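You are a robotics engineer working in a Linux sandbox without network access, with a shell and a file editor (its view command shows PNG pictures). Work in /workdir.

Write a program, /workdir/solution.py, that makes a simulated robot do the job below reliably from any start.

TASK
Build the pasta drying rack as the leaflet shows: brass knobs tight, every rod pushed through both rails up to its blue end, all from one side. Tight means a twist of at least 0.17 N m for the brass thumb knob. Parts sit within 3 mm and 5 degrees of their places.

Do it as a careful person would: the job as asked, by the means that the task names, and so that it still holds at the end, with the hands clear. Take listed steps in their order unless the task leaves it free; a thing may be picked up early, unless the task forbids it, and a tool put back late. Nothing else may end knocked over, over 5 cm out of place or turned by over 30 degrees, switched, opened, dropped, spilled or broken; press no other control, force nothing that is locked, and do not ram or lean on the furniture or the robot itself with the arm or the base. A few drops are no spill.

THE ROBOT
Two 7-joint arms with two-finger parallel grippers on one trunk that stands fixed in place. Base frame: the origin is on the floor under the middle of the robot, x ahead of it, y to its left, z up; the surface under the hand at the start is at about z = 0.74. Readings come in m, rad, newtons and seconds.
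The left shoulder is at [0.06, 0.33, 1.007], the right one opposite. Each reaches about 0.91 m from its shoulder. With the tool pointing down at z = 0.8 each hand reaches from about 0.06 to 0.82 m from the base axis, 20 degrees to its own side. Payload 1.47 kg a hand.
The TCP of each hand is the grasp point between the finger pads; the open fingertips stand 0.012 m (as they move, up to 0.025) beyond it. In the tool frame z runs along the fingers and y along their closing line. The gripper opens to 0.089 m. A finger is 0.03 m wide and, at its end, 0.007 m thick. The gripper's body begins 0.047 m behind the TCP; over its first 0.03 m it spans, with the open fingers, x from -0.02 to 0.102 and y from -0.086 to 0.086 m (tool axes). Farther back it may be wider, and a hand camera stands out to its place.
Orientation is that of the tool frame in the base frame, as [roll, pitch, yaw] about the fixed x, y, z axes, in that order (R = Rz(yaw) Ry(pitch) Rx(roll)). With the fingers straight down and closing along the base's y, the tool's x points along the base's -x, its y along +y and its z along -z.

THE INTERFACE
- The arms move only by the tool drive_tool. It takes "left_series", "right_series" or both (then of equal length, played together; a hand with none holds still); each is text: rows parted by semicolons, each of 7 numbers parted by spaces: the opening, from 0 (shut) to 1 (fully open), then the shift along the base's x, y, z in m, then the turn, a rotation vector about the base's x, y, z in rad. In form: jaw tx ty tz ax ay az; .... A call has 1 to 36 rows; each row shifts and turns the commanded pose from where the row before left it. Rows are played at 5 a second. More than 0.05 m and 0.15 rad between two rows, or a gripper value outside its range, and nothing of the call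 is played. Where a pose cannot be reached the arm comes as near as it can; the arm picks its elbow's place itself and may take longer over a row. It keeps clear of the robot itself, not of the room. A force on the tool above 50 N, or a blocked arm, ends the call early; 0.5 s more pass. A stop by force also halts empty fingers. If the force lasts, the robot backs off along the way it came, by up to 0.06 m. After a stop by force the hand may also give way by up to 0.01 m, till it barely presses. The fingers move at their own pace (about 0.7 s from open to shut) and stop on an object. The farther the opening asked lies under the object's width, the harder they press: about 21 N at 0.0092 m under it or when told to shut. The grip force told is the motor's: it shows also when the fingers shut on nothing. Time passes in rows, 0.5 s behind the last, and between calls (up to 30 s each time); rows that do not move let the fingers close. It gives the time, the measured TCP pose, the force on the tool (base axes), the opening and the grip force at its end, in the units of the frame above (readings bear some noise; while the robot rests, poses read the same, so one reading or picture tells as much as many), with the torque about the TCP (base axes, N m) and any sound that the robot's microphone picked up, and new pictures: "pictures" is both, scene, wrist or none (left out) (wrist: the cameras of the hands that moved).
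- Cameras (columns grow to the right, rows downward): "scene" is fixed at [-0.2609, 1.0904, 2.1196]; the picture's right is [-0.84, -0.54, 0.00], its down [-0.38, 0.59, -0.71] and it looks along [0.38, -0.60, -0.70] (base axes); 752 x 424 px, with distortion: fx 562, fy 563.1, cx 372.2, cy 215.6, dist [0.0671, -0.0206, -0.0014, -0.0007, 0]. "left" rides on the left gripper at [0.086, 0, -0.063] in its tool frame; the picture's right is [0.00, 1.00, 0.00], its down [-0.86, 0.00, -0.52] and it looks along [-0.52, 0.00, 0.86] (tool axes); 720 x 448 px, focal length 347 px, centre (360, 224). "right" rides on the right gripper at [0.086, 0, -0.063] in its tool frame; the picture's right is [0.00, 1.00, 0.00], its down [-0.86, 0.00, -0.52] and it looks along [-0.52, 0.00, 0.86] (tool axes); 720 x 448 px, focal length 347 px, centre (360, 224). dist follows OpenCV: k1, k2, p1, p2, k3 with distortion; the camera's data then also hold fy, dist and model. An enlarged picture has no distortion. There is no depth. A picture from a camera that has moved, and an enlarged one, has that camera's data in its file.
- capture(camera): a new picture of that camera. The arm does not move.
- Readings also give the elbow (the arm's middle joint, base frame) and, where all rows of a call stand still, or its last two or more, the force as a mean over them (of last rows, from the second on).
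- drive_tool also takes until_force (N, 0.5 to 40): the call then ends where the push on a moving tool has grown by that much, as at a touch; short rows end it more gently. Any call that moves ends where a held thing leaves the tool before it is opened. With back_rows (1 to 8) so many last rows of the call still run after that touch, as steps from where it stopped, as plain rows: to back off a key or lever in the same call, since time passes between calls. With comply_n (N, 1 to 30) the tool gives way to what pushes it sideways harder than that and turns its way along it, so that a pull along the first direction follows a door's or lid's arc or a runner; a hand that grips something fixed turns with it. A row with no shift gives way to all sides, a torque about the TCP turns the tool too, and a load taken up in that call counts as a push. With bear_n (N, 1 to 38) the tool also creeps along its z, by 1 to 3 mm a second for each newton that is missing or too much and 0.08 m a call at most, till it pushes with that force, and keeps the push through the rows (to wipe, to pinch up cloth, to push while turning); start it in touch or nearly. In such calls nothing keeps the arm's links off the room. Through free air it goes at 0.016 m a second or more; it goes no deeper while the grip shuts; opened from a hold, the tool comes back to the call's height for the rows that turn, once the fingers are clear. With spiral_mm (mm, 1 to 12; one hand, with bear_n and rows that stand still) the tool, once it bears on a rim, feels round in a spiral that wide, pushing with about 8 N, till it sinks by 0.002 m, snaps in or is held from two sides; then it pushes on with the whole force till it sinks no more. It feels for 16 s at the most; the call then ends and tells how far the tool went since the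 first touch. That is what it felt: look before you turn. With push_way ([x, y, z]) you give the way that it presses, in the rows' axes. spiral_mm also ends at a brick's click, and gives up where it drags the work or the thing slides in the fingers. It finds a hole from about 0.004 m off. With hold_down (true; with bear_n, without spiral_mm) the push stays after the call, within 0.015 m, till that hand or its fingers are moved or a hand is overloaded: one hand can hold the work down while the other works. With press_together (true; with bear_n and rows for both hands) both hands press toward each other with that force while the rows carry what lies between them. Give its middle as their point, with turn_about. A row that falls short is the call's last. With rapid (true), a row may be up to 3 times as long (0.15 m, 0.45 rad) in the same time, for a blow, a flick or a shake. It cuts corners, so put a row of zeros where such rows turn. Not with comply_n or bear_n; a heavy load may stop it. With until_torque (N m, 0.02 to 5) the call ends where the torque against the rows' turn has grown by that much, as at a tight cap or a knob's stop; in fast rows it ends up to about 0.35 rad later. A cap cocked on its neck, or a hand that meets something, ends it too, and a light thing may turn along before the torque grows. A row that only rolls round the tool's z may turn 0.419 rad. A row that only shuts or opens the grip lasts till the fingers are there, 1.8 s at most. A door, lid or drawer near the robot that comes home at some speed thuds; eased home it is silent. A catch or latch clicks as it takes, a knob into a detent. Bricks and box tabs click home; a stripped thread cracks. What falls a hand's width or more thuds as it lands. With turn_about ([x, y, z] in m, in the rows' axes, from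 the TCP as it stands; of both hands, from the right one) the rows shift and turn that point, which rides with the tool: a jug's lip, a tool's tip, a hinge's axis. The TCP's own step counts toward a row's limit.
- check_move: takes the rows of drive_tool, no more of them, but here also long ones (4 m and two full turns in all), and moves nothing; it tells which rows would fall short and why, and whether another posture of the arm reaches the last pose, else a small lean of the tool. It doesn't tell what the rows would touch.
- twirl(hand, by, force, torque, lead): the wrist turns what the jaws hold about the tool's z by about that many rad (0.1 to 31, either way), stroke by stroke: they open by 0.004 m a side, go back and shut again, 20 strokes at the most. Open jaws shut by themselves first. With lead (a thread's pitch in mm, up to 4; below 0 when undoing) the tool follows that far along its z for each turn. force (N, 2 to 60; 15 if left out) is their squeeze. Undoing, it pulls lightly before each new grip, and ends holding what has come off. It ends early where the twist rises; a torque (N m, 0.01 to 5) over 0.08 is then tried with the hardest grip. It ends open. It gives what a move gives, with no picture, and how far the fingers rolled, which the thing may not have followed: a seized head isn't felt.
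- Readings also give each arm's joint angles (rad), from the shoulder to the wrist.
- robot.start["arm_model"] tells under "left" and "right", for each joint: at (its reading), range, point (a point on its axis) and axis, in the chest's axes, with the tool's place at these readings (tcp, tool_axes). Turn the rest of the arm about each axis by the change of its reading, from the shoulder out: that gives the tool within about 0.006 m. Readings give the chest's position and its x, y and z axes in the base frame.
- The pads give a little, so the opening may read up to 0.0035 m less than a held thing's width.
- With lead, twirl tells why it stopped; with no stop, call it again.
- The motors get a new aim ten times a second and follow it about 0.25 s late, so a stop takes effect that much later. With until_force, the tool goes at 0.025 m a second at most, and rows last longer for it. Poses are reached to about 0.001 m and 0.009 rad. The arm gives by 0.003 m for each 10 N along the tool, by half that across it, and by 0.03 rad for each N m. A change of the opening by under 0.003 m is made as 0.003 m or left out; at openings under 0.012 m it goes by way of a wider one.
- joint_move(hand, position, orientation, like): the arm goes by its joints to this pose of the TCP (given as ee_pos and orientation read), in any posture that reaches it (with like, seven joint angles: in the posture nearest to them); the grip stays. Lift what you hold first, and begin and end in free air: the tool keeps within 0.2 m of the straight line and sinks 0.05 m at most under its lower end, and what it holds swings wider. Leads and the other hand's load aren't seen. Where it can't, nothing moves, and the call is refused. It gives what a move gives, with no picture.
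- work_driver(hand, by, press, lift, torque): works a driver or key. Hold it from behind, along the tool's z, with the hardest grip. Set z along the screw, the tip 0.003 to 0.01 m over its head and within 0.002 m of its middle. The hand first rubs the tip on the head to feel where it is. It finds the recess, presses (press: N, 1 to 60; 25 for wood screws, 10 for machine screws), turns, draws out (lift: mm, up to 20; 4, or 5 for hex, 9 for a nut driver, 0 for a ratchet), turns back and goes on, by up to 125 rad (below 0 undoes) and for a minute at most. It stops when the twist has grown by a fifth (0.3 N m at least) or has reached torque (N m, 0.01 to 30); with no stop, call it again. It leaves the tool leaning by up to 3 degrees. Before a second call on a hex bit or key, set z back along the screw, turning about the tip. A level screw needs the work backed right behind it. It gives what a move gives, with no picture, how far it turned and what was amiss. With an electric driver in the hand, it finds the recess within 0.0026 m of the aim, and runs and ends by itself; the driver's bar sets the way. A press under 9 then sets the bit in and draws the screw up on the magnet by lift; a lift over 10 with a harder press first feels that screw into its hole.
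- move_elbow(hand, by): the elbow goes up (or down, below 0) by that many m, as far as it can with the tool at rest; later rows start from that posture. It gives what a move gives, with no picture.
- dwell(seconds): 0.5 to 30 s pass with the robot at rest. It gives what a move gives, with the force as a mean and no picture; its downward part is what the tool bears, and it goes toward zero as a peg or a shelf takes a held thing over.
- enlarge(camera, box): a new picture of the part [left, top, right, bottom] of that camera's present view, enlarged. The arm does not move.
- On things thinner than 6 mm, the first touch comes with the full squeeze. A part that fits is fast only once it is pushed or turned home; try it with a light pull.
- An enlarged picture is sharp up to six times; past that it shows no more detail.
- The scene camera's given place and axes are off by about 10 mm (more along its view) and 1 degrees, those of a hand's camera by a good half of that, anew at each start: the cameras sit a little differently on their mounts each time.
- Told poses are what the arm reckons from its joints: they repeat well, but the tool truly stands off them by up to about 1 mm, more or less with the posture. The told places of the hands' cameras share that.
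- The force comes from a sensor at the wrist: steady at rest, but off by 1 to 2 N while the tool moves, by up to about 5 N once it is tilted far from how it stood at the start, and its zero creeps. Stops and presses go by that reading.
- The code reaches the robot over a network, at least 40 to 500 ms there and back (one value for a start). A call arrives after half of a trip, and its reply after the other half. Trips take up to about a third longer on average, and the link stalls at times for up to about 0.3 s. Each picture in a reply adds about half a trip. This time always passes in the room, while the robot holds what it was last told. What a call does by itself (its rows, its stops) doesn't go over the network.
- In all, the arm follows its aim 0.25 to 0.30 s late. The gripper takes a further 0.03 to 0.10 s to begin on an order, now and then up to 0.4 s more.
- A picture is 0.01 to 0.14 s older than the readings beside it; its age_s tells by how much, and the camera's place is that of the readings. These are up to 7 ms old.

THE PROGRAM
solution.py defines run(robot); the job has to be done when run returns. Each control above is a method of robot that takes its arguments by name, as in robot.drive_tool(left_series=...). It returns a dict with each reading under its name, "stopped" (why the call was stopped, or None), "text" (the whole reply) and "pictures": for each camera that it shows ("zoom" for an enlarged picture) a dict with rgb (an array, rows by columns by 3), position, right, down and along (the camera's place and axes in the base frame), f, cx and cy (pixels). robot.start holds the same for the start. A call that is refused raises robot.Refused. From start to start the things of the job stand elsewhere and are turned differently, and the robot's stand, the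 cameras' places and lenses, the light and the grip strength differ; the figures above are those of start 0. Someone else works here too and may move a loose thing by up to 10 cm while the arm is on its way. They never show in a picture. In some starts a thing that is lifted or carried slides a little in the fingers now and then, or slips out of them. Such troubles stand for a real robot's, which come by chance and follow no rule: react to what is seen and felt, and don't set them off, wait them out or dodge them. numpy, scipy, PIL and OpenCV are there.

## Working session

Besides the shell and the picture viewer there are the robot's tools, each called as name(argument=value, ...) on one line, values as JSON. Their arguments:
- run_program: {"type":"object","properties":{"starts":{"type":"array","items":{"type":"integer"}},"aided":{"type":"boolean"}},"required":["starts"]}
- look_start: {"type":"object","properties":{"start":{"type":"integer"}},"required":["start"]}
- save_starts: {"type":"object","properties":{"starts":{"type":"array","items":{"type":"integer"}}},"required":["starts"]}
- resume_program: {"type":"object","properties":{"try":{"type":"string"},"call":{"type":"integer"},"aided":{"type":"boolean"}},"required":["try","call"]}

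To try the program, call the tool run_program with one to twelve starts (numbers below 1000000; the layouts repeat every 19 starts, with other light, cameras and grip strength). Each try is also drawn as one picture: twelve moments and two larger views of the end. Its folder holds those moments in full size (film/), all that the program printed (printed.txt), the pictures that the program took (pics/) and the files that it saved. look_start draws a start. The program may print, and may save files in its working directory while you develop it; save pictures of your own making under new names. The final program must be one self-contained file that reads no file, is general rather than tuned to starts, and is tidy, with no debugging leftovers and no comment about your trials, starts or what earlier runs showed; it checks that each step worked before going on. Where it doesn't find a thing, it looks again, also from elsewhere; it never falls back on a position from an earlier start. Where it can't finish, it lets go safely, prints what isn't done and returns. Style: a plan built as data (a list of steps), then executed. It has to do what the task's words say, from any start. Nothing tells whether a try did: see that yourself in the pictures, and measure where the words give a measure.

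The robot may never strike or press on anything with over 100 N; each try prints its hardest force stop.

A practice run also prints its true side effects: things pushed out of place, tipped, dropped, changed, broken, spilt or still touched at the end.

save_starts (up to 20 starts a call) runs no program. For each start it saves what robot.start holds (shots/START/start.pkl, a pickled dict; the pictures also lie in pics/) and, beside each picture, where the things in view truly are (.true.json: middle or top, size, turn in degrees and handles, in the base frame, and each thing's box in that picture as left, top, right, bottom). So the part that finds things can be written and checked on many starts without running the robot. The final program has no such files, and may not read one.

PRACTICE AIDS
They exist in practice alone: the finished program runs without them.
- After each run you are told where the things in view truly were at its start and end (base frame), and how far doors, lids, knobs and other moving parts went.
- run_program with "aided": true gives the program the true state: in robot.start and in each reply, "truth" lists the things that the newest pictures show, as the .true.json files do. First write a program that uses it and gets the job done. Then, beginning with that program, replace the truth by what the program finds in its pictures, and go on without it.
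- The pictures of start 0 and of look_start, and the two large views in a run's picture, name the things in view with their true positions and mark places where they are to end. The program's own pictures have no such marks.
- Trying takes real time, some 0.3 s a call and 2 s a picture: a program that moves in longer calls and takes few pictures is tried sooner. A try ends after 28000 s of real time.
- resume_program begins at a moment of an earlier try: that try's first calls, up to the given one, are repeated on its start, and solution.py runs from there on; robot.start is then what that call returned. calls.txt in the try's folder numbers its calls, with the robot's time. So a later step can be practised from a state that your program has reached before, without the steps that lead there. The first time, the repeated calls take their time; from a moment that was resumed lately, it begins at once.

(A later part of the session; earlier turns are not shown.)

```bash
cd /workdir && for s in 58 60 61 65 66 70; do echo "##### $s"; grep -E '===|hold |Trouble|DROP|LAID|FELL|Error|line |END|call [0-9]+ t|MISSED|SPIRAL|STUCK|LOW' runs/017_start$s/out.txt | sed -n '8,$p' | cut -c1-210; done
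```

```text
##### 58
=== experiment  t 100.6 call 42
=== flip None t 100.6 call 42
   hold right [0.567 0.269 0.749] grasp 7 lean [ 28. -48.] [ 30. -18.] roll -20 -95 stretch 0.55 0.4 STOPOVER [ 491.4 -518.6  756.    46.7  -80.9   46.7]
   LAID -
   hold right [ 0.494 -0.514  0.752] grasp 15 lean [-22.  13.] [-17. -63.] roll 81 8 stretch 0.43 0.26 STOPOVER [ 494.  -514.   744.  -178.5   23.5   -0. ]
     call 68 t 199.7  ['stopped in row 3 (right hand): the held thing left the tool; the commanded pose is now the measured one']
PRINT Trouble the part slipped out of the fingers
=== mount leg (1, -1) t 202.9 call 70
   hold left [0.466 0.345 0.826] grasp 2 lean [  1. -20.] [-20.  -2.] roll 0 -41 stretch 0.26 0.57
=== drop leg (1, 1) t 233.7 call 84
   hold left [0.406 0.345 0.827] grasp 0 lean [ 0. -0.] [-0.  0.] roll -1 38 stretch 0.3 0.52
   DROP at [0.407 0.345 0.949] row 0 of 12
   FELL leg [([0.408, 0.345, 0.836], -90.0, 0), ([0.408, 0.345, 0.836], -90.0, 0)]
=== mount leg (1, 1) t 317.6 call 116
   hold left [0.407 0.345 0.827] grasp 0 lean [0. 0.] [-0.  0.] roll -2 38 stretch 0.3 0.52
     call 127 t 356.7  ['the left tool went since the first touch: [-0.0016, 0.0021, -0.0021]']
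   SPIRAL [ -1.2   2.6 -17.7] 18.4 s stopped: None [-0.9 -2.2  7.6] ["left joints allow a turn about the tool's z of: [4.189, -2.967]", 'the left tool went since the first touch: [-0.0016, 0.0021, -0.0021]']
=== drop leg (-1, -1) t 361.0 call 130
   hold left [0.526 0.344 0.827] grasp 0 lean [-1.  0.] [0. 0.] roll -3 -21 stretch 0.41 0.51
   DROP at [0.526 0.345 0.907] row 1 of 4
   FELL leg [([0.528, 0.345, 0.836], -89.0, 0), ([0.528, 0.345, 0.836], -89.0, 0)]
=== drop leg (-1, 1) t 441.2 call 161
   hold left [0.586 0.345 0.827] grasp 0 lean [-0.  0.] [0. 0.] roll -2 -29 stretch 0.47 0.36
   DROP at [ 0.301 -0.006  0.949] row 13 of 16
   FELL leg [([0.214, 0.048, 0.747], -180.0, 93), ([0.214, 0.048, 0.747], 180.0, 93)]
=== drop rail -1 t 525.6 call 193
   hold left [0.421 0.171 0.753] grasp 0 lean [0. 0.] [-0.  0.] roll 33 58 stretch 0.32 0.57
   DROP at [ 0.436 -0.018  0.991] row 8 of 14
     call 201 t 545.7  ['heard: thud']
   FELL rail [([0.44, -0.096, 0.781], -83.0, 0), ([0.44, -0.096, 0.781], -83.0, 0)]
=== drop rail 1 t 613.3 call 228
   hold left [0.445 0.109 0.753] grasp 0 lean [-1.  0.] [-0.  0.] roll 27 47 stretch 0.37 0.44
   DROP at [0.427 0.008 0.987] row 0 of 3
   FELL rail [([0.421, 0.072, 0.749], 103.0, 90), ([0.421, 0.072, 0.749], 175.0, 90)]
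=== mount rail 1 t 705.0 call 267
PRINT Trouble legs missing
=== finish  t 707.8 call 269
END t 711.3 calls 270
##### 60
=== experiment  t 94.2 call 42
=== flip None t 94.2 call 42
   hold left [0.532 0.369 0.749] grasp 7 lean [ -0. -55.] [-0. 35.] roll -5 10 stretch 0.27 0.54 STOPOVER [505.3 251.  756.  127.3   0.  127.3]
   LAID [-17.3  -3.   -5. ] tilt 0
   hold right [0.5   0.251 0.752] grasp 15 lean [ -0. -25.] [ 17. -63.] roll 126 26 stretch 0.59 0.24 STOPOVER [ 503.  -412.   744.   178.5   23.5    0. ]
   c63 inspect knob 0.34 LOW [-3.3 -9.6 -0.   0.  -0.  -0.5] true [-7.2 -3.9 -5. ] tilt 0
PRINT Trouble the knob is not where it was
=== mount leg (1, -1) t 180.4 call 65
   hold left [0.508 0.447 0.827] grasp 3 lean [  0. -30.] [ -1. -30.] roll -14 31 stretch 0.28 0.58
=== drop leg (1, 1) t 211.5 call 79
   hold left [0.568 0.447 0.827] grasp 1 lean [  0. -10.] [ -0. -10.] roll -13 18 stretch 0.42 0.58
   DROP at [0.585 0.403 1.009] row 3 of 14
     call 85 t 226.6  ['heard: thud']
   FELL leg [([0.604, 0.568, 0.755], 67.0, 97), ([0.604, 0.568, 0.755], 67.0, 97)]
=== mount leg (1, 1) t 287.1 call 111
   hold left [0.6   0.562 0.749] grasp 12 lean [-23.  11.] [ -2. -65.] roll 41 19 stretch 0.61 0.43
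   c119 sight_load leg 0.61 LOW [ 1.3 -0.2  0.6  0.1  1.2  0. ] true [-7.7 -2.1 -0.5] tilt 6
     call 122 t 326.7  ['the left tool went since the first touch: [0.0006, 0.0015, -0.0019]']
   SPIRAL [ 0.8  1.5 -2. ] 17.3 s stopped: None [-1.2  1.8  7.9] ["left joints allow a turn about the tool's z of: [6.283, -0.524]", 'the left tool went since the first touch: [0.0006, 0.0015, -0.0019]']
   push leg MISSED [ 0.7  1.1 16.1  0.1 -0.4  0.4] free [-1.2  1.8  7.9]
   c126 sight_load leg 0.51 LOW [-0.2 -0.7 -0.3  0.3 -4.1  0. ] true [-6.7 -3.1  1.5] tilt 13
PRINT Trouble the leg sits badly in the fingers
=== drop leg (-1, -1) t 344.1 call 132
   hold left [0.629 0.447 0.826] grasp 0 lean [0. 0.] [0. 0.] roll -11 45 stretch 0.52 0.49
   DROP at [ 0.455 -0.023  0.949] row 12 of 16
   FELL leg [([0.458, -0.094, 0.777], -6.0, 90), ([0.458, -0.094, 0.777], -6.0, 90)]
=== drop leg (-1, 1) t 434.5 call 165
   hold left [0.688 0.447 0.826] grasp 0 lean [-0.  0.] [0. 0.] roll -11 29 stretch 0.58 0.39
   DROP at [0.607 0.332 0.949] row 4 of 13
   FELL leg [([0.608, 0.278, 0.767], 90.0, 106), ([0.608, 0.278, 0.767], 90.0, 106)]
=== drop rail -1 t 519.5 call 198
   hold left [0.534 0.32  0.753] grasp 1 lean [  0. -10.] [ -0. -10.] roll 2 37 stretch 0.36 0.56
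   DROP at [0.533 0.319 0.908] row 1 of 13
   FELL rail [([0.529, 0.364, 0.749], 1.0, 90), ([0.529, 0.364, 0.749], 1.0, 90)]
=== drop rail 1 t 603.7 call 234
   hold left [0.387 0.022 0.753] grasp 0 lean [0. 0.] [0. 0.] roll -47 23 stretch 0.37 0.51
   DROP at [0.448 0.048 0.884] row 5 of 14
     call 242 t 620.6  ['heard: thud']
     call 243 t 621.7  ['heard: thud']
   FELL rail [([0.245, 0.085, 0.048], -166.0, 108), ([0.245, 0.085, 0.048], -166.0, 108)]
     call 263 t 675.9  ['stops so far: 1, the hardest at 86 N', 'stopped in row 11 (left hand): the force on the tool passed its limit at 86 N (the readings are from after the stop); the commanded pose is now t
PRINT Trouble the left hand was stopped: stopped in row 11 (left hand): the force on the tool passed its limit at 86 N (the readings are from after the stop); the commanded pose is now the measured one
     call 264 t 678.0  ['stops so far: 1, the hardest at 86 N']
     call 265 t 679.2  ['stops so far: 1, the hardest at 86 N']
=== finish  t 679.2 call 265
     call 266 t 682.5  ['stops so far: 1, the hardest at 86 N']
END t 682.5 calls 266
##### 61
=== experiment  t 137.0 call 49
=== flip None t 137.0 call 49
   hold left [0.533 0.503 0.749] grasp 7 lean [ 14. -53.] [  0. -35.] roll -5 -126 stretch 0.29 0.41 STOPOVER [ 398.7 -118.   756.    -0.   -90.    -0. ]
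   LAID [19.3  2.  -5. ] tilt 0
   hold right [ 0.404 -0.118  0.752] grasp 15 lean [ 0. 25.] [-17. -63.] roll -30 3 stretch 0.44 0.26 STOPOVER [ 500.  -469.   744.  -178.5   23.5   -0. ]
   c71 inspect knob 0.36 LOW [ -5.6 -10.7  -0.    0.   -0.   -0.4] true [ 7.6  4.8 -5. ] tilt 0
PRINT Trouble the knob is not where it was
=== mount leg (1, -1) t 203.2 call 73
   hold left [0.506 0.395 0.826] grasp 2 lean [  0. -20.] [ -2. -20.] roll -8 29 stretch 0.31 0.6
=== drop leg (1, 1) t 233.0 call 88
   hold left [0.566 0.395 0.826] grasp 1 lean [  0. -10.] [ -1. -10.] roll -7 16 stretch 0.41 0.57
   DROP at [0.689 0.097 0.946] row 0 of 3
   FELL leg [([0.691, 0.097, 0.84], -94.0, 0), ([0.691, 0.097, 0.84], -94.0, 0)]
=== drop leg (-1, -1) t 317.2 call 123
   hold left [0.627 0.395 0.826] grasp 0 lean [-0. -0.] [0. 0.] roll -5 42 stretch 0.51 0.47
   DROP at [0.46  0.029 0.949] row 10 of 15
   FELL leg [([0.449, -0.037, 0.777], -49.0, 90), ([0.449, -0.037, 0.777], -49.0, 90)]
=== drop leg (-1, 1) t 404.3 call 156
   hold left [0.686 0.395 0.826] grasp 0 lean [-0. -0.] [0. 0.] roll -7 25 stretch 0.57 0.38
   DROP at [0.687 0.395 0.906] row 1 of 4
   FELL leg [([0.688, 0.395, 0.836], -89.0, 0), ([0.688, 0.395, 0.836], -89.0, 0)]
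=== mount leg (-1, 1) t 479.4 call 188
   hold left [0.686 0.395 0.826] grasp 0 lean [-0.  0.] [0. 0.] roll -5 25 stretch 0.57 0.38
=== drop rail -1 t 502.2 call 201
   hold left [0.562 0.187 0.753] grasp 0 lean [ 0. -0.] [0. 0.] roll 16 34 stretch 0.45 0.57
   DROP at [0.555 0.062 0.992] row 7 of 13
   FELL rail [([0.606, 0.062, 0.777], 142.0, 90), ([0.606, 0.062, 0.777], 142.0, 90)]
=== drop rail 1 t 588.4 call 235
   hold left [0.646 0.272 0.753] grasp 0 lean [0. 0.] [0. 0.] roll 6 19 stretch 0.51 0.5
   DROP at [0.564 0.107 0.992] row 9 of 11
     call 243 t 608.5  ['heard: thud']
   c248 find_rack base 0.62 LOW [ 0.6  0.2  0.4 -0.   0.1 -0.2] true [-1.3 -0.2 -0.4] tilt 0
   c248 find_rack base 0.61 LOW [ 7.4 50.2  0.3  0.   0.2  0.3] true [-1.4 -0.2 -0.3] tilt 0
   FELL rail [([0.555, 0.084, 0.794], 85.0, 109), ([0.555, 0.084, 0.794], 85.0, 109)]
=== finish  t 678.8 call 271
END t 683.9 calls 273
##### 65
=== experiment  t 140.1 call 50
=== flip None t 140.1 call 50
   hold left [0.501 0.356 0.749] grasp 7 lean [-27. -48.] [-35.  -0.] roll -34 102 stretch 0.25 0.33 STOPOVER [458.  229.3 756.  -69.3 -69.3 -69.3]
   LAID [-10.   96.7  -5. ] tilt 0
   hold left [0.458 0.224 0.752] grasp 15 lean [25. -0.] [ 32. -56.] roll -72 46 stretch 0.39 0.25 STOPOVER [458.  224.  744.  173.9  46.6   0. ]
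   c73 inspect knob 0.35 LOW [ -0.3 -10.7  -0.    0.   -0.   -0.1] true [-12.3 107.2  -5. ] tilt 0
PRINT Trouble the knob is not where it was
=== mount leg (1, -1) t 220.3 call 75
   hold left [0.558 0.296 0.827] grasp 4 lean [  0. -40.] [ -5. -40.] roll 4 35 stretch 0.28 0.6
     call 81 t 235.3  ['left hand out of reach, approached as far as the arm can: row 9 (row 9: joint 7 at its end (1 is at the shoulder); short by 0.004 m and 0.0 rad)']
PRINT Trouble the left hand can't reach its aim
   hold left [0.618 0.296 0.826] grasp 12 lean [  1. -65.] [ -8. -64.] roll 5 36 stretch 0.31 0.55
PRINT Trouble the fingers met something beside the leg
=== drop leg (1, 1) t 301.1 call 111
   hold left [0.618 0.296 0.827] grasp 2 lean [ -0. -20.] [ -3. -20.] roll 4 24 stretch 0.41 0.56
   DROP at [ 0.662 -0.038  0.945] row 11 of 12
   FELL leg [([0.558, 0.295, 0.836], -90.0, 0), ([0.653, -0.126, 0.777], 25.0, 90)]
=== drop leg (-1, -1) t 386.5 call 145
   hold left [0.558 0.297 0.827] grasp 0 lean [ 0. -0.] [ 0. -0.] roll 6 -40 stretch 0.44 0.54
   DROP at [ 0.426 -0.065  0.949] row 11 of 17
   FELL leg [([0.453, -0.189, 0.777], 7.0, 90), ([0.453, -0.189, 0.777], 7.0, 90)]
=== drop leg (-1, 1) t 467.2 call 179
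   hold left [0.678 0.296 0.826] grasp 0 lean [-0.  0.] [0. 0.] roll 3 37 stretch 0.56 0.43
   DROP at [ 0.407 -0.005  0.949] row 10 of 13
     call 189 t 489.0  ['heard: thud, thud']
   FELL leg [([0.291, -0.031, 0.512], 5.0, 55), ([0.375, -0.099, 0.009], 17.0, 90)]
     call 209 t 553.4  ['the left forearm leant on something, up to 65 N', 'hardest press of base, trunk or arm so far: 48 N', 'stops so far: 1', 'stopped in row 26 (left hand): the arm was blocked (forearm on 
PRINT Trouble the left hand was stopped: stopped in row 26 (left hand): the arm was blocked (forearm on something outside); the commanded pose is now the measured one
     call 210 t 554.3  ['hardest press of base, trunk or arm so far: 48 N', 'stops so far: 1']
     call 211 t 555.3  ['hardest press of base, trunk or arm so far: 48 N', 'stops so far: 1']
=== drop rail -1 t 555.3 call 211
   hold left [0.562 0.067 0.753] grasp 2 lean [ -1. -20.] [ -3. -20.] roll 22 42 stretch 0.42 0.57
     call 212 t 561.8  ['hardest press of base, trunk or arm so far: 48 N', 'stops so far: 1']
     call 213 t 562.7  ['hardest press of base, trunk or arm so far: 48 N', 'stops so far: 1']
     call 214 t 566.2  ['hardest press of base, trunk or arm so far: 48 N', 'stops so far: 1']
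     call 215 t 567.1  ['hardest press of base, trunk or arm so far: 48 N', 'stops so far: 1']
     call 216 t 569.9  ['hardest press of base, trunk or arm so far: 48 N', 'stops so far: 1']
     call 217 t 570.8  ['hardest press of base, trunk or arm so far: 48 N', 'stops so far: 1']
     call 218 t 572.2  ['hardest press of base, trunk or arm so far: 48 N', 'stops so far: 1']
     call 219 t 574.4  ['hardest press of base, trunk or arm so far: 48 N', 'stops so far: 1']
     call 220 t 575.3  ['hardest press of base, trunk or arm so far: 48 N', 'stops so far: 1']
   DROP at [ 0.511 -0.19   0.991] row 0 of 3
     call 222 t 576.8  ['heard: thud', 'hardest press of base, trunk or arm so far: 48 N', 'stops so far: 1']
     call 223 t 578.0  ['hardest press of base, trunk or arm so far: 48 N', 'stops so far: 1']
     call 224 t 579.1  ['hardest press of base, trunk or arm so far: 48 N', 'stops so far: 1']
     call 225 t 583.3  ['hardest press of base, trunk or arm so far: 48 N', 'stops so far: 1']
     call 226 t 585.2  ['hardest press of base, trunk or arm so far: 48 N', 'stops so far: 1']
     call 227 t 586.2  ['hardest press of base, trunk or arm so far: 48 N', 'stops so far: 1']
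     call 228 t 590.6  ['hardest press of base, trunk or arm so far: 48 N', 'stops so far: 1']
     call 229 t 591.6  ['hardest press of base, trunk or arm so far: 48 N', 'stops so far: 1']
   c229 find_rack base 0.63 LOW [ 0.1 -1.7  0.2 -0.   0.   0. ] true [ 0.7  0.8 -0.2] tilt 0
   c229 track_rack base 0.64 LOW [ 0.  -0.   0.4 -0.1 -0.1 -0. ] true [ 0.7  0.8 -0.7] tilt 0
   c229 find_rack base 0.63 LOW [ -3.8 -20.8   0.2  -0.   -0.    0.1] true [ 0.8  0.8 -0.2] tilt 0
   c229 track_rack base 0.64 LOW [ 0.  -0.1  0.5 -0.1 -0.1 -0. ] true [ 0.7  0.8 -0.7] tilt 0
     call 230 t 598.7  ['hardest press of base, trunk or arm so far: 48 N', 'stops so far: 1']
     call 231 t 599.7  ['hardest press of base, trunk or arm so far: 48 N', 'stops so far: 1']
   c231 find_rack base 0.62 LOW [-0.  -1.7  0.3  0.   0.   0. ] true [ 0.8  0.8 -0.3] tilt 0
   c231 track_rack base 0.63 LOW [-0.  -0.1  0.5 -0.1 -0.1 -0. ] true [ 0.8  0.9 -0.8] tilt 0
   c231 find_rack base 0.62 LOW [ -3.8 -20.8   0.3   0.    0.    0.1] true [ 0.8  0.8 -0.3] tilt 0
   c231 track_rack base 0.64 LOW [-0.  -0.   0.5 -0.1 -0.1 -0. ] true [ 0.8  0.9 -0.8] tilt 0
PRINT Trouble the rack is not to be seen
     call 232 t 604.5  ['hardest press of base, trunk or arm so far: 48 N', 'stops so far: 1']
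     call 233 t 605.3  ['hardest press of base, trunk or arm so far: 48 N', 'stops so far: 1']
=== drop rail 1 t 605.3 call 233
   hold left [0.572 0.173 0.753] grasp 0 lean [0. 1.] [0. 0.] roll 35 29 stretch 0.46 0.54
     call 234 t 607.9  ['hardest press of base, trunk or arm so far: 48 N', 'stops so far: 1']
     call 235 t 610.6  ['hardest press of base, trunk or arm so far: 48 N', 'stops so far: 1']
     call 236 t 612.3  ['hardest press of base, trunk or arm so far: 48 N', 'stops so far: 1']
     call 237 t 615.8  ['hardest press of base, trunk or arm so far: 48 N', 'stops so far: 1']
     call 238 t 616.8  ['hardest press of base, trunk or arm so far: 48 N', 'stops so far: 1']
     call 239 t 619.5  ['hardest press of base, trunk or arm so far: 48 N', 'stops so far: 1']
     call 240 t 620.6  ['hardest press of base, trunk or arm so far: 48 N', 'stops so far: 1']
     call 241 t 622.0  ['hardest press of base, trunk or arm so far: 48 N', 'stops so far: 1']
   DROP at [0.541 0.012 0.958] row 4 of 6
     call 242 t 623.8  ['heard: thud', 'hardest press of base, trunk or arm so far: 48 N', 'stops so far: 1']
     call 243 t 624.7  ['hardest press of base, trunk or arm so far: 48 N', 'stops so far: 1']
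     call 244 t 625.9  ['hardest press of base, trunk or arm so far: 48 N', 'stops so far: 1']
     call 245 t 629.2  ['hardest press of base, trunk or arm so far: 48 N', 'stops so far: 1']
     call 246 t 631.2  ['hardest press of base, trunk or arm so far: 48 N', 'stops so far: 1']
     call 247 t 632.1  ['hardest press of base, trunk or arm so far: 48 N', 'stops so far: 1']
   c247 find_rack base 0.62 LOW [-0.1 -1.4  0.1  0.  -0.   0.1] true [ 1.   0.4 -0.1] tilt 0
   c247 find_rack base 0.62 LOW [ -4.  -23.4   0.1  -0.    0.    0.1] true [ 1.   0.4 -0.1] tilt 0
     call 248 t 636.0  ['hardest press of base, trunk or arm so far: 48 N', 'stops so far: 1']
     call 249 t 637.0  ['hardest press of base, trunk or arm so far: 48 N', 'stops so far: 1']
   c249 find_rack base 0.62 LOW [-0.  -1.5  0.3 -0.  -0.   0.1] true [ 0.8  0.5 -0.3] tilt 0
   c249 find_rack base 0.61 LOW [ -3.8 -23.5   0.2  -0.   -0.    0.1] true [ 0.8  0.5 -0.2] tilt 0
     call 250 t 642.4  ['hardest press of base, trunk or arm so far: 48 N', 'stops so far: 1']
     call 251 t 644.5  ['hardest press of base, trunk or arm so far: 48 N', 'stops so far: 1']
     call 252 t 645.5  ['hardest press of base, trunk or arm so far: 48 N', 'stops so far: 1']
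   c252 find_rack base 0.61 LOW [-0.  -1.4  0.4 -0.   0.   0.1] true [ 0.8  0.5 -0.4] tilt 0
   c252 track_rack base 0.64 LOW [-0.  -0.1  0.8 -0.1 -0.2 -0. ] true [ 0.8  0.6 -1.2] tilt 0
   c252 find_rack base 0.62 LOW [ -3.8 -23.5   0.4  -0.   -0.    0.1] true [ 0.8  0.5 -0.4] tilt 0
   c252 track_rack base 0.64 LOW [-0.  -0.1  0.8 -0.1 -0.2 -0. ] true [ 0.8  0.6 -1.2] tilt 0
     call 253 t 651.2  ['hardest press of base, trunk or arm so far: 48 N', 'stops so far: 1']
     call 254 t 652.1  ['hardest press of base, trunk or arm so far: 48 N', 'stops so far: 1']
     call 255 t 655.2  ['hardest press of base, trunk or arm so far: 48 N', 'stops so far: 1']
     call 256 t 656.2  ['hardest press of base, trunk or arm so far: 48 N', 'stops so far: 1']
     call 257 t 659.6  ['hardest press of base, trunk or arm so far: 48 N', 'stops so far: 1']
     call 258 t 662.8  ['hardest press of base, trunk or arm so far: 48 N', 'stops so far: 1']
     call 259 t 664.5  ['hardest press of base, trunk or arm so far: 48 N', 'stops so far: 1']
     call 260 t 666.1  ['hardest press of base, trunk or arm so far: 48 N', 'stops so far: 1']
     call 261 t 667.0  ['hardest press of base, trunk or arm so far: 48 N', 'stops so far: 1']
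     call 262 t 669.0  ['hardest press of base, trunk or arm so far: 48 N', 'stops so far: 1']
     call 263 t 669.9  ['hardest press of base, trunk or arm so far: 48 N', 'stops so far: 1']
     call 264 t 672.4  ['hardest press of base, trunk or arm so far: 48 N', 'stops so far: 1']
     call 265 t 674.1  ['hardest press of base, trunk or arm so far: 48 N', 'stops so far: 1']
     call 266 t 675.9  ['hardest press of base, trunk or arm so far: 48 N', 'stops so far: 1']
     call 267 t 676.8  ['hardest press of base, trunk or arm so far: 48 N', 'stops so far: 1']
   FELL rail [([0.514, -0.193, 0.797], -100.0, 2), ([0.547, 0.037, 0.749], -6.0, 90)]
     call 268 t 687.9  ['hardest press of base, trunk or arm so far: 48 N', 'stops so far: 1']
     call 269 t 688.9  ['hardest press of base, trunk or arm so far: 48 N', 'stops so far: 1']
     call 270 t 691.6  ['hardest press of base, trunk or arm so far: 48 N', 'stops so far: 1']
     call 271 t 692.6  ['hardest press of base, trunk or arm so far: 48 N', 'stops so far: 1']
     call 272 t 695.4  ['hardest press of base, trunk or arm so far: 48 N', 'stops so far: 1']
     call 273 t 696.4  ['hardest press of base, trunk or arm so far: 48 N', 'stops so far: 1']
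=== mount rail 1 t 696.4 call 273
PRINT Trouble legs missing
     call 274 t 697.4  ['hardest press of base, trunk or arm so far: 48 N', 'stops so far: 1']
     call 275 t 698.3  ['hardest press of base, trunk or arm so far: 48 N', 'stops so far: 1']
=== finish  t 698.3 call 275
     call 276 t 701.7  ['hardest press of base, trunk or arm so far: 48 N', 'stops so far: 1']
END t 701.7 calls 276
##### 66
=== experiment  t 100.8 call 42
=== flip None t 100.8 call 42
   hold right [0.489 0.287 0.749] grasp 7 lean [ 28. -48.] [-30. -18.] roll -26 69 stretch 0.53 0.56 STOPOVER [419.4  99.6 756.  -46.7 -80.9 -46.7]
   LAID [ 10.1 -13.5  -5. ] tilt 0
   hold left [0.422 0.095 0.752] grasp 15 lean [22. 12.] [  0. -65.] roll -26 34 stretch 0.48 0.24 STOPOVER [ 422.   95.  744. -180.   -0.    0.]
   c64 inspect knob 0.35 LOW [ -0.5 -10.7  -0.   -0.    0.   -0. ] true [ 3.  -5.5 -5. ] tilt 0
PRINT Trouble the knob is not where it was
=== mount leg (1, -1) t 193.9 call 66
   hold left [0.46  0.347 0.827] grasp 3 lean [  0. -30.] [-29.  -8.] roll -2 -40 stretch 0.22 0.59
=== drop leg (1, 1) t 228.1 call 81
   hold left [0.52  0.346 0.826] grasp 0 lean [-0.  0.] [-0.  0.] roll 1 40 stretch 0.4 0.57
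   DROP at [0.52  0.346 0.929] row 3 of 4
   FELL leg [([0.518, 0.345, 0.836], -90.0, 0), ([0.518, 0.345, 0.836], -90.0, 0)]
=== mount leg (1, 1) t 307.9 call 112
   hold left [0.52  0.346 0.826] grasp 0 lean [ 0. -0.] [-0.  0.] roll -1 40 stretch 0.4 0.57
     call 123 t 332.0  ['the left tool went since the first touch: [0.0015, -0.0002, -0.0156]', 'stopped in row 2 (left hand): it sank and bears again, or is held from two sides; the commanded pose is now the m
   SPIRAL [  1.6  -0.7 -15.5] 3.4 s stopped: stopped in row 2 (left hand): it sank and bears again, or is held from two sides; the commanded pose is now the measured one [ 0.6 -0.1  0.4] ["left joints allow a t
=== drop leg (-1, -1) t 336.7 call 126
   hold left [0.58  0.345 0.826] grasp 0 lean [-0.  0.] [0. 0.] roll -4 -21 stretch 0.46 0.56
   DROP at [0.58  0.346 0.906] row 1 of 4
   FELL leg [([0.578, 0.345, 0.836], -90.0, 0), ([0.578, 0.345, 0.836], -90.0, 0)]
=== mount leg (-1, -1) t 420.8 call 157
   hold left [0.58  0.346 0.826] grasp 0 lean [-0.  0.] [0. 0.] roll -4 -21 stretch 0.46 0.56
=== drop leg (-1, 1) t 447.1 call 170
   hold left [0.644 0.35  0.827] grasp 0 lean [-0.  0.] [0. 0.] roll -6 -29 stretch 0.52 0.41
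   DROP at [ 0.386 -0.006  0.946] row 13 of 14
   FELL leg [([0.385, -0.006, 0.84], -165.0, 0), ([0.385, -0.006, 0.84], -165.0, 0)]
=== drop rail -1 t 539.5 call 203
   hold left [0.562 0.215 0.753] grasp 2 lean [  3. -20.] [  5. -19.] roll 22 59 stretch 0.37 0.58
   DROP at [ 0.554 -0.048  0.996] row 10 of 15
     call 211 t 560.6  ['heard: thud']
   FELL rail [([0.555, -0.116, 0.781], -74.0, 0), ([0.555, -0.116, 0.781], -74.0, 0)]
=== drop rail 1 t 633.1 call 238
   hold left [0.595 0.14  0.753] grasp 0 lean [-0.  0.] [-0.  0.] roll 13 49 stretch 0.49 0.49
   DROP at [0.594 0.138 0.992] row 3 of 10
     call 248 t 656.6  ['heard: thud']
   FELL rail [([0.595, 0.163, 0.749], -94.0, 90), ([0.595, 0.163, 0.749], -94.0, 90)]
=== mount rail 1 t 733.8 call 276
PRINT Trouble legs missing
=== finish  t 736.4 call 278
END t 741.6 calls 280
##### 70
=== experiment  t 144.8 call 49
=== flip None t 144.8 call 49
   hold right [0.462 0.191 0.749] grasp 7 lean [ 39. -39.] [ 30. -18.] roll -7 -101 stretch 0.43 0.4 STOPOVER [ 521.4 -473.6  756.    46.7  -80.9   46.7]
   LAID [ 6.1 14.5 -5. ] tilt 0
   hold right [ 0.524 -0.469  0.752] grasp 15 lean [-22.  13.] [  0. -65.] roll 74 17 stretch 0.45 0.27 STOPOVER [ 524. -469.  744.  180.    0.    0.]
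   c70 inspect knob 0.32 LOW [ 2.6 -9.2  0.   0.  -0.  -0.3] true [ 6.1  5.  -5. ] tilt 0
PRINT Trouble the knob is not where it was
=== mount leg (1, -1) t 210.9 call 72
   hold left [0.509 0.394 0.827] grasp 2 lean [ -0. -20.] [ -2. -20.] roll -10 30 stretch 0.31 0.6
=== drop leg (1, 1) t 240.0 call 86
   hold left [0.569 0.394 0.827] grasp 1 lean [  0. -10.] [ -1. -10.] roll -7 17 stretch 0.41 0.56
   DROP at [0.681 0.081 0.946] row 0 of 3
   FELL leg [([0.68, 0.084, 0.84], -94.0, 0), ([0.68, 0.084, 0.84], -94.0, 0)]
=== drop leg (-1, -1) t 332.4 call 121
   hold left [0.629 0.394 0.827] grasp 0 lean [0. 0.] [0. 0.] roll -6 44 stretch 0.51 0.47
   DROP at [ 0.411 -0.066  0.949] row 13 of 15
   FELL leg [([0.45, 0.028, 0.777], 143.0, 90), ([0.45, 0.028, 0.777], 143.0, 90)]
=== drop leg (-1, 1) t 421.7 call 155
   hold left [0.688 0.393 0.826] grasp 0 lean [-0.  0.] [0. 0.] roll -8 28 stretch 0.57 0.38
   DROP at [0.424 0.103 0.949] row 10 of 13
     call 164 t 443.1  ['heard: thud']
   FELL leg [([0.224, 0.067, 0.631], 48.0, 135), ([0.104, 0.023, 0.149], 16.0, 90)]
     call 182 t 502.2  ["left hand out of reach, approached as far as the arm can: row 16 (row 16: the arm would meet the robot's body; short by 0.015 m and 0.052 rad)"]
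PRINT Trouble the left hand can't reach its aim
=== drop rail -1 t 504.6 call 184
   hold left [0.651 0.267 0.753] grasp 0 lean [ 0. -0.] [0. 0.] roll -14 36 stretch 0.52 0.57
   DROP at [0.567 0.011 0.984] row 10 of 13
     call 192 t 527.3  ['heard: thud']
   FELL rail [([0.584, 0.055, 0.784], 175.0, 91), ([0.584, 0.055, 0.784], 175.0, 91)]
=== drop rail 1 t 602.2 call 219
   hold left [0.747 0.179 0.753] grasp 1 lean [-0. -9.] [ -1. -10.] roll 10 21 stretch 0.59 0.45
   DROP at [0.707 0.162 0.962] row 4 of 9
     call 227 t 621.8  ['heard: thud']
   FELL rail [([0.748, 0.204, 0.749], -93.0, 90), ([0.748, 0.204, 0.749], -93.0, 90)]
=== mount rail 1 t 682.8 call 253
PRINT Trouble legs missing
=== finish  t 685.3 call 255
END t 688.8 calls 256
```

```bash
cd /workdir && for s in 57 59 62 63 64 67; do echo "##### $s"; grep -E '=== (flip|drop|mount (rod|knob))|Trouble|DROP|LAID|FELL|Error|line |END|call [0-9]+ t|MISSED|SPIRAL|STUCK|LOW|STOPOVER|press' runs/017_start$s/out.txt | grep -v "\['stops so far[^']*'\]" | cut -c1-190; done
```

```text
##### 57
=== flip (1, 1) t 297.8 call 124
   hold left [0.415 0.46  0.749] grasp 7 lean [-27. -48.] [-35.  -0.] roll -52 89 stretch 0.23 0.39 STOPOVER [500.  322.3 756.  -69.3 -69.3 -69.3]
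     call 129 t 313.3  ['stopped in row 4 (left hand): the held thing left the tool; the commanded pose is now the measured one']
PRINT Trouble the part slipped out of the fingers
=== drop knob (1, -1) t 315.6 call 131
   DROP at [ 0.593 -0.111  0.995] row 12 of 14
     call 137 t 330.4  ['left hand out of reach, approached as far as the arm can: row 12 (row 12: joint 1 at its end (1 is at the shoulder); short by 0.004 m and 0.0 rad)']
PRINT Trouble the left hand can't reach its aim
=== drop knob (1, 1) t 332.9 call 139
   DROP at [0.486 0.232 0.964] row 6 of 12
     call 147 t 352.1  ['heard: thud']
   FELL knob [([0.415, 0.459, 0.747], -37.0, 0), ([0.415, 0.459, 0.747], -37.0, 0)]
=== drop knob (-1, -1) t 415.6 call 176
   DROP at [0.348 0.367 0.951] row 3 of 13
     call 182 t 430.2  ['heard: thud']
   FELL knob []
=== drop rod 3 t 475.6 call 202
   DROP at [ 0.502 -0.352  0.929] row 0 of 3
     call 212 t 501.2  ['heard: thud']
   FELL rod []
=== drop rod 2 t 541.9 call 231
   DROP at [ 0.47  -0.345  0.931] row 0 of 3
     call 242 t 572.1  ['heard: thud']
   FELL rod []
=== drop rod 1 t 611.8 call 261
   DROP at [ 0.479 -0.351  0.983] row 7 of 12
     call 268 t 638.4  ['heard: thud']
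   FELL rod []
=== drop rod 0 t 677.1 call 287
   DROP at [ 0.409 -0.328  0.93 ] row 0 of 3
     call 297 t 705.4  ['heard: thud']
   FELL rod []
END t 758.7 calls 317
##### 59
=== flip (-1, 1) t 281.1 call 124
   hold left [0.552 0.454 0.749] grasp 7 lean [ -0. -55.] [-35.  -0.] roll -14 94 stretch 0.29 0.39 STOPOVER [509.  283.3 756.  -69.3 -69.3 -69.3]
   LAID [-78.   42.7  -5. ] tilt 0
   hold left [0.509 0.278 0.752] grasp 15 lean [25. -0.] [ -0. -65.] roll -81 7 stretch 0.41 0.25 STOPOVER [509. 278. 744. 180.  -0.   0.]
     call 149 t 351.0  ['stopped in row 3 (left hand): the held thing left the tool; the commanded pose is now the measured one']
PRINT Trouble the part slipped out of the fingers
=== drop knob (1, -1) t 353.2 call 151
   DROP at [0.429 0.316 0.816] row 3 of 4
   FELL knob [([0.447, 0.288, 0.747], -149.0, 180), ([0.447, 0.288, 0.747], -149.0, 180)]
=== drop knob (1, 1) t 421.8 call 185
   DROP at [0.657 0.091 0.995] row 10 of 14
     call 191 t 437.4  ['heard: thud']
   FELL knob [([0.441, 0.076, 0.747], 77.0, 0), ([0.441, 0.076, 0.747], 77.0, 0)]
=== drop knob (-1, -1) t 505.1 call 221
   hold left [0.51  0.284 0.745] grasp 15 lean [  0. -65.] [-22.  13.] roll 6 72 stretch 0.25 0.42 STOPOVER [488.4 216.4 756.   90.7  52.4 -90.7]
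     call 222 t 538.0  ['left hand out of reach, approached as far as the arm can: row 10 (row 10: joint 7 at its end (1 is at the shoulder); short by 0.004 m and 0.0 rad)']
PRINT Trouble the left hand can't reach its aim
=== drop rod 3 t 540.1 call 224
   DROP at [ 0.651 -0.37   0.93 ] row 0 of 3
     call 234 t 560.5  ['heard: thud']
   c238 find_rack base 0.63 LOW [ 1.  -1.1  0.4  0.1  0.1 -0.4] true [ 0.1  0.5 -0.4] tilt 0
   c238 find_rack base 0.63 LOW [-1.1 -3.5  0.4  0.1  0.1  1.6] true [ 0.1  0.5 -0.4] tilt 0
   FELL rod [([0.619, -0.274, 0.764], -23.0, 98), ([0.619, -0.274, 0.764], -23.0, 98)]
=== mount rod 3 t 622.6 call 260
PRINT Trouble no rod lies within reach
=== drop rod 2 t 625.9 call 262
   DROP at [ 0.618 -0.373  0.93 ] row 0 of 3
     call 271 t 642.4  ['heard: thud']
   c275 find_rack base 0.64 LOW [ 0.8 -1.1  0.4  0.1  0.1 -0.7] true [ 0.3  0.6 -0.4] tilt 0
   c275 find_rack base 0.64 LOW [-1.3 -3.6  0.5  0.1  0.1  1.6] true [ 0.3  0.6 -0.5] tilt 0
   FELL rod [([0.587, -0.261, 0.769], 47.0, 89), ([0.587, -0.261, 0.769], 47.0, 89)]
=== drop rod 1 t 703.0 call 297
   DROP at [ 0.695 -0.445  0.812] row 2 of 4
   c306 find_rack base 0.64 LOW [ 0.1 -0.2  0.5  0.1  0.1 -0.1] true [ 0.2  0.8 -0.5] tilt 0
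   c306 find_rack base 0.65 LOW [-1.2 -3.8  0.5  0.1  0.1  1.6] true [ 0.2  0.8 -0.5] tilt 0
   FELL rod [([0.695, -0.342, 0.759], -180.0, 90), ([0.695, -0.342, 0.759], -180.0, 90)]
=== mount rod 1 t 778.1 call 328
   press rod 23.9 -> -9.5
=== drop rod 0 t 816.9 call 345
   DROP at [ 0.544 -0.382  0.92 ] row 0 of 3
     call 354 t 830.3  ['heard: thud']
   FELL rod [([0.487, -0.264, 0.763], -33.0, 98), ([0.487, -0.264, 0.763], -33.0, 98)]
=== mount rod 0 t 892.5 call 380
   c382 inspect rod 0.54 LOW [-0.6 -0.4  0.  -0.  -0.5 -1. ] true [1.4 0.6 4.2] tilt 98
PRINT Trouble the rod is not where it was
END t 905.6 calls 385
##### 62
=== flip (1, -1) t 280.9 call 124
   hold left [0.453 0.419 0.749] grasp 7 lean [-27. -48.] [-35.  -0.] roll -44 95 stretch 0.23 0.38 STOPOVER [500.  277.3 756.  -69.3 -69.3 -69.3]
   LAID [ -1.  -19.3  -5. ] tilt 0
   hold left [0.5   0.272 0.752] grasp 15 lean [25. -0.] [ 32. -56.] roll -80 39 stretch 0.4 0.26 STOPOVER [ 500.   272.   744.  -173.9  -46.6    0. ]
   c145 inspect knob 0.34 LOW [  0.1 -12.3  -0.    0.   -0.   -0.6] true [-4.1 -7.4 -5. ] tilt 0
PRINT Trouble the knob is not where it was
=== drop knob (1, -1) t 342.8 call 147
   DROP at [0.623 0.401 0.995] row 4 of 19
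     call 153 t 357.3  ['heard: thud']
   FELL knob [([0.499, 0.251, 0.747], 75.0, 0), ([0.499, 0.251, 0.747], 75.0, 0)]
=== drop knob (1, 1) t 414.4 call 182
   DROP at [0.595 0.453 0.814] row 3 of 4
   FELL knob []
=== drop knob (-1, -1) t 467.3 call 207
   DROP at [0.494 0.204 0.991] row 10 of 21
     call 213 t 490.6  ['heard: thud']
   FELL knob []
=== drop rod 3 t 530.2 call 233
   DROP at [ 0.57  -0.395  0.929] row 0 of 3
     call 243 t 553.5  ['heard: thud']
   FELL rod [([0.584, -0.297, 0.765], 179.0, 89), ([0.584, -0.297, 0.765], 179.0, 89)]
=== mount rod 3 t 615.1 call 269
   hold right [ 0.586 -0.293  0.76 ] grasp 2 lean [ 0. 15.] [ 0. -1.] roll -91 61 stretch 0.52 0.46 STOPOVER [ 589.2 -564.5  752.     1.     0.3 -150. ]
PRINT Trouble the fingers met something beside the rod
=== drop rod 2 t 627.4 call 274
   DROP at [ 0.537 -0.394  0.929] row 0 of 3
     call 283 t 639.6  ['heard: thud']
   FELL rod [([0.541, -0.295, 0.765], -177.0, 89), ([0.595, -0.337, 0.759], -180.0, 90)]
=== mount rod 2 t 704.0 call 309
   press rod 23.4 -> -10.1
=== drop rod 1 t 742.8 call 326
   DROP at [ 0.495 -0.391  0.919] row 0 of 3
     call 335 t 756.8  ['heard: thud']
   FELL rod [([0.567, -0.295, 0.764], 172.0, 90), ([0.567, -0.295, 0.764], 172.0, 90)]
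=== drop rod 0 t 818.0 call 361
   DROP at [ 0.474 -0.392  0.93 ] row 0 of 3
     call 370 t 834.2  ['heard: thud']
   FELL rod [([0.553, -0.284, 0.758], -180.0, 95), ([0.494, -0.293, 0.766], -168.0, 87)]
END t 905.4 calls 399
##### 63
   c109 measure rail 0.30 LOW [ 0.   0.6 -9.1 -0.1  0.   0.1] true [ 24.2   4.9 -29.9] tilt 36
   c109 measure rail 0.30 LOW [  0.    0.6 -13.6  -0.1  -0.1   0. ] true [ 24.2   4.9 -30.4] tilt 36
   c111 measure rail 0.50 LOW [-0.   0.3  5.1 -0.1  0.   0.9] true [ 24.    5.4 -44.1] tilt 36
   c111 measure rail 0.51 LOW [ 0.   0.3  0.9 -0.1 -0.   0.8] true [ 24.    5.5 -44.9] tilt 36
   c115 measure rail 0.43 LOW [ 0.  -1.4 -5.3  0.   0.   0.9] true [ 23.9   6.8 -33.7] tilt 36
   c115 measure rail 0.43 LOW [  0.   -1.4 -10.1   0.    0.    0.9] true [ 23.9   6.8 -33.9] tilt 36
PRINT Trouble the rail is not in its place
   push rail MISSED [-0.5  0.1 43.1  0.   0.2 -0. ] touch [-0.5 -0.2  0.8]
   push rail MISSED [-0.   0.4 43.6  0.1 -0.1 -0.3] touch [-0.4 -0.3  0.9]
   c157 sight_load rail 0.00 LOW [ 0.   0.7  5.2 -0.   1.8 -0.5] true [-2.8  2.4 -6.6] tilt 9
PRINT Trouble the rail sits badly in the fingers
PRINT Trouble no rail lies within reach
     call 191 t 453.9  ['heard: thud', 'stopped in row 10 (left hand): the held thing left the tool; the commanded pose is now the measured one']
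PRINT Trouble the part slipped out of the fingers
=== flip (-1, 1) t 456.8 call 193
   hold left [0.472 0.348 0.749] grasp 7 lean [ 39. -39.] [35. -0.] roll 44 -86 stretch 0.24 0.43 STOPOVER [539.  314.7 756.   69.3 -69.3  69.3]
   LAID -
   hold left [0.539 0.32  0.752] grasp 15 lean [-25.   0.] [-17. -63.] roll 89 -14 stretch 0.42 0.27 STOPOVER [ 539.   320.   744.  -178.5   23.5   -0. ]
   c217 inspect knob 0.34 LOW [  1.7 -11.1  -0.    0.   -0.    0.3] true -
PRINT Trouble the knob is not where it was
=== drop knob (1, -1) t 525.0 call 219
   c227 sight_seat leg 0.29 LOW [ 2.1 -3.7 -0.  -0.  -0.  -0. ] true 
   DROP at [ 0.62  -0.024  0.982] row 0 of 3
     call 228 t 545.4  ['heard: thud']
   FELL knob [([0.637, -0.012, 0.779], -158.0, 90), ([0.637, -0.012, 0.779], -158.0, 90)]
=== drop knob (1, 1) t 616.5 call 259
   DROP at [0.342 0.32  0.845] row 0 of 11
   FELL knob [([0.34, 0.321, 0.747], -37.0, 0), ([0.34, 0.321, 0.747], -37.0, 0)]
=== drop knob (-1, -1) t 691.4 call 296
   DROP at [0.538 0.339 0.892] row 1 of 13
   FELL knob []
=== drop rod 3 t 744.0 call 322
   DROP at [ 0.615 -0.288  0.931] row 0 of 3
     call 333 t 768.8  ['heard: thud']
   FELL rod [([0.394, -0.237, 0.759], 180.0, 90), ([0.539, -0.219, 0.769], -125.0, 90)]
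=== drop rod 2 t 832.7 call 359
   DROP at [ 0.583 -0.29   0.929] row 0 of 3
     call 368 t 850.1  ['heard: thud']
   FELL rod [([0.622, -0.195, 0.765], 1.0, 89), ([0.594, -0.184, 0.762], -14.0, 97)]
=== drop rod 1 t 912.4 call 394
   DROP at [ 0.65  -0.343  0.822] row 3 of 4
   FELL rod [([0.619, -0.195, 0.765], -3.0, 89), ([0.642, -0.238, 0.762], -174.0, 88)]
=== mount rod 1 t 994.6 call 425
PRINT Trouble the rod is not where it was
=== drop rod 0 t 1004.5 call 429
   DROP at [ 0.52  -0.299  0.931] row 0 of 3
     call 438 t 1017.9  ['heard: thud']
   FELL rod [([0.619, -0.195, 0.765], -3.0, 89), ([0.545, -0.195, 0.766], 13.0, 87)]
END t 1085.3 calls 465
##### 64
     call 53 t 163.8  ['the left tool went since the first touch: [0.0005, -0.0004, -0.0152]', 'stopped in row 2 (left hand): it sank and bears again, or is held from two sides; the commande
   SPIRAL [  0.9  -0.9 -14.9] 3.5 s stopped: stopped in row 2 (left hand): it sank and bears again, or is held from two sides; the commanded pose is now the measured one [0.  0.2 0.3] ["left
=== flip (-1, -1) t 330.4 call 125
   hold right [0.499 0.32  0.749] grasp 7 lean [ 14. -53.] [ 30. -18.] roll -42 -100 stretch 0.58 0.38 STOPOVER [ 500.4 -470.6  756.    46.7  -80.9   46.7]
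   LAID -
   hold right [ 0.503 -0.466  0.752] grasp 15 lean [-22.  13.] [-17. -63.] roll 75 2 stretch 0.43 0.27 STOPOVER [ 503.  -466.   744.  -178.5   23.5   -0. ]
   c148 inspect knob 0.40 LOW [-7.3 -7.8 -0.   0.  -0.  -0.6] true -
PRINT Trouble the knob is not where it was
=== drop knob (1, -1) t 404.5 call 150
   c153 inspect knob 0.05 LOW [13.1 -9.4  0.  -0.  -0.  -0. ] true -
PRINT Trouble the knob is not where it was
=== drop knob (1, 1) t 418.9 call 155
   DROP at [0.448 0.386 0.8  ] row 2 of 4
   FELL knob [([0.464, 0.386, 0.751], 95.0, 90), ([0.464, 0.386, 0.751], 95.0, 90)]
=== drop knob (-1, -1) t 504.2 call 190
   DROP at [ 0.383 -0.03   0.992] row 14 of 17
     call 196 t 522.4  ['heard: thud']
   FELL knob []
=== drop rod 3 t 573.0 call 216
   DROP at [ 0.525 -0.339  0.886] row 2 of 5
   FELL rod [([0.503, -0.247, 0.765], -5.0, 89), ([0.503, -0.247, 0.765], -5.0, 89)]
=== mount rod 3 t 672.0 call 249
PRINT Trouble no rod lies within reach
=== drop rod 2 t 675.9 call 251
   DROP at [ 0.55  -0.301  0.93 ] row 0 of 3
     call 260 t 696.3  ['heard: thud']
   FELL rod [([0.544, -0.186, 0.761], -30.0, 82), ([0.544, -0.186, 0.761], -30.0, 82)]
=== drop rod 1 t 776.5 call 288
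   DROP at [ 0.518 -0.297  0.93 ] row 0 of 3
     call 297 t 797.0  ['heard: thud']
   FELL rod [([0.528, -0.197, 0.758], -174.0, 85), ([0.528, -0.197, 0.758], -174.0, 85)]
=== mount rod 1 t 871.1 call 323
   c325 inspect rod 0.60 LOW [ 9.5 -0.2  0.  -0.   0.6  0.3] true [  0.1 -10.6  -1. ] tilt 85
   press rod 33.7 -> -9.8
=== drop rod 0 t 918.2 call 340
   DROP at [ 0.477 -0.295  0.921] row 0 of 3
     call 349 t 935.1  ['heard: thud']
   FELL rod [([0.438, -0.231, 0.761], -22.0, 97), ([0.492, -0.188, 0.761], -143.0, 82)]
=== mount rod 0 t 1012.3 call 376
   c378 inspect rod 0.33 LOW [-5.5 -0.8 -0.   0.   0.4  1.2] true [-0.9  7.9  2.8] tilt 82
PRINT Trouble the rod is not where it was
END t 1031.8 calls 382
##### 67
=== flip (-1, 1) t 307.3 call 133
   hold left [0.464 0.42  0.749] grasp 7 lean [-27. -48.] [-30.  18.] roll -44 65 stretch 0.24 0.45 STOPOVER [493.7 279.6 756.  -90.7 -52.4 -90.7]
   LAID [ -7.2 -16.5  -5. ] tilt 0
   hold left [0.491 0.275 0.752] grasp 15 lean [ 22. -13.] [ 32. -56.] roll -110 38 stretch 0.33 0.25 STOPOVER [491.  275.  744.  173.9  46.6   0. ]
   c155 inspect knob 0.39 LOW [ -0.5 -10.9  -0.    0.   -0.   -0.8] true [-3.7 -6.2 -5. ] tilt 0
PRINT Trouble the knob is not where it was
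=== drop knob (1, -1) t 375.1 call 157
   DROP at [0.467 0.197 0.995] row 6 of 17
     call 163 t 388.9  ['heard: thud, thud']
   c169 find_rack base 0.63 LOW [-3.2 -2.5  0.2  0.3  0.1 -0.1] true [ 1.2 -0.8 -0.2] tilt 0
   c169 find_rack base 0.63 LOW [ 0.8 -0.2  0.2  0.3  0.1 -1.1] true [ 1.2 -0.9 -0.2] tilt 0
   FELL knob [([0.82, 0.678, 0.008], -144.0, 7), ([0.483, 0.257, 0.747], -95.0, 0)]
=== drop knob (1, 1) t 453.4 call 193
   DROP at [0.577 0.443 0.791] row 1 of 4
   c204 find_rack base 0.61 LOW [-0.1 -0.1  0.4  0.2  0.1 -0.1] true [ 1.5 -0.7 -0.4] tilt 0
   c204 find_rack base 0.61 LOW [ 0.6 -3.4  0.3  0.2  0.1 -1.1] true [ 1.5 -0.6 -0.3] tilt 0
   FELL knob [([0.819, 0.679, 0.007], -140.0, 0), ([0.819, 0.679, 0.007], -140.0, 0)]
     call 220 t 521.1  ['stops so far: 1, the hardest at 50 N', 'stopped in row 9 (left hand): the force on the tool passed its limit at 50 N (the readings are from after the stop); the comm
PRINT Trouble the left hand was stopped: stopped in row 9 (left hand): the force on the tool passed its limit at 50 N (the readings are from after the stop); the commanded pose is now the me
=== drop knob (-1, -1) t 523.4 call 222
   DROP at [0.545 0.353 0.991] row 6 of 19
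     call 228 t 535.5  ['heard: thud', 'stops so far: 1, the hardest at 50 N']
   c233 find_rack base 0.58 LOW [ 0.4 -0.   0.3  0.2  0.1 -0.1] true [ 1.1 -0.6 -0.3] tilt 0
   c233 find_rack base 0.57 LOW [ 0.9 -3.6  0.3  0.1  0.1 -1.1] true [ 1.1 -0.4 -0.3] tilt 0
   FELL knob [([0.819, 0.679, 0.007], -140.0, 0), ([0.819, 0.679, 0.007], -140.0, 0)]
     call 249 t 585.0  ['stops so far: 2, the hardest at 54 N', 'stopped in row 9 (left hand): the force on the tool passed its limit at 54 N (the readings are from after the stop); the comm
PRINT Trouble the left hand was stopped: stopped in row 9 (left hand): the force on the tool passed its limit at 54 N (the readings are from after the stop); the commanded pose is now the me
=== drop rod 3 t 587.2 call 251
   DROP at [ 0.542 -0.389  0.903] row 2 of 4
     call 258 t 603.7  ['heard: thud', 'stops so far: 2, the hardest at 54 N']
   c262 find_rack base 0.60 LOW [-0.4  0.5  0.4  0.2  0.1 -0.1] true [ 1.6 -1.1 -0.4] tilt 0
   c262 find_rack base 0.60 LOW [ 0.4 -2.9  0.4  0.3  0.1 -1.1] true [ 1.6 -1.1 -0.4] tilt 0
   FELL rod [([0.56, -0.303, 0.765], -2.0, 89), ([0.56, -0.303, 0.765], -2.0, 89)]
=== mount rod 3 t 668.9 call 284
   press rod 25.5 -> -9.6
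=== drop rod 2 t 708.3 call 301
   DROP at [ 0.534 -0.367  0.918] row 0 of 3
     call 310 t 723.9  ['heard: thud', 'stops so far: 2, the hardest at 54 N']
   FELL rod [([0.54, -0.303, 0.765], 5.0, 89), ([0.614, -0.278, 0.76], 44.0, 96)]
=== mount rod 2 t 798.4 call 338
   hold right [ 0.612 -0.271  0.759] grasp 2 lean [  7. -29.] [ 0. -1.] roll -80 59 stretch 0.37 0.42 STOPOVER [ 562.2 -534.5  752.     1.     0.3 -150. ]
   press rod 30.2 -> -3.2
=== drop rod 1 t 863.4 call 364
   DROP at [ 0.477 -0.439  0.81 ] row 2 of 4
   FELL rod [([0.485, -0.337, 0.759], 0.0, 90), ([0.485, -0.337, 0.759], 0.0, 90)]
=== mount rod 1 t 935.6 call 395
   press rod 30.1 -> -11.5
PRINT Trouble the rod does not go home
=== drop rod 0 t 981.9 call 414
   DROP at [ 0.615 -0.424  0.844] row 0 of 5
   FELL rod [([0.564, -0.031, 0.905], -6.0, 90), ([0.564, -0.031, 0.905], -6.0, 90)]
END t 1061.1 calls 446
```

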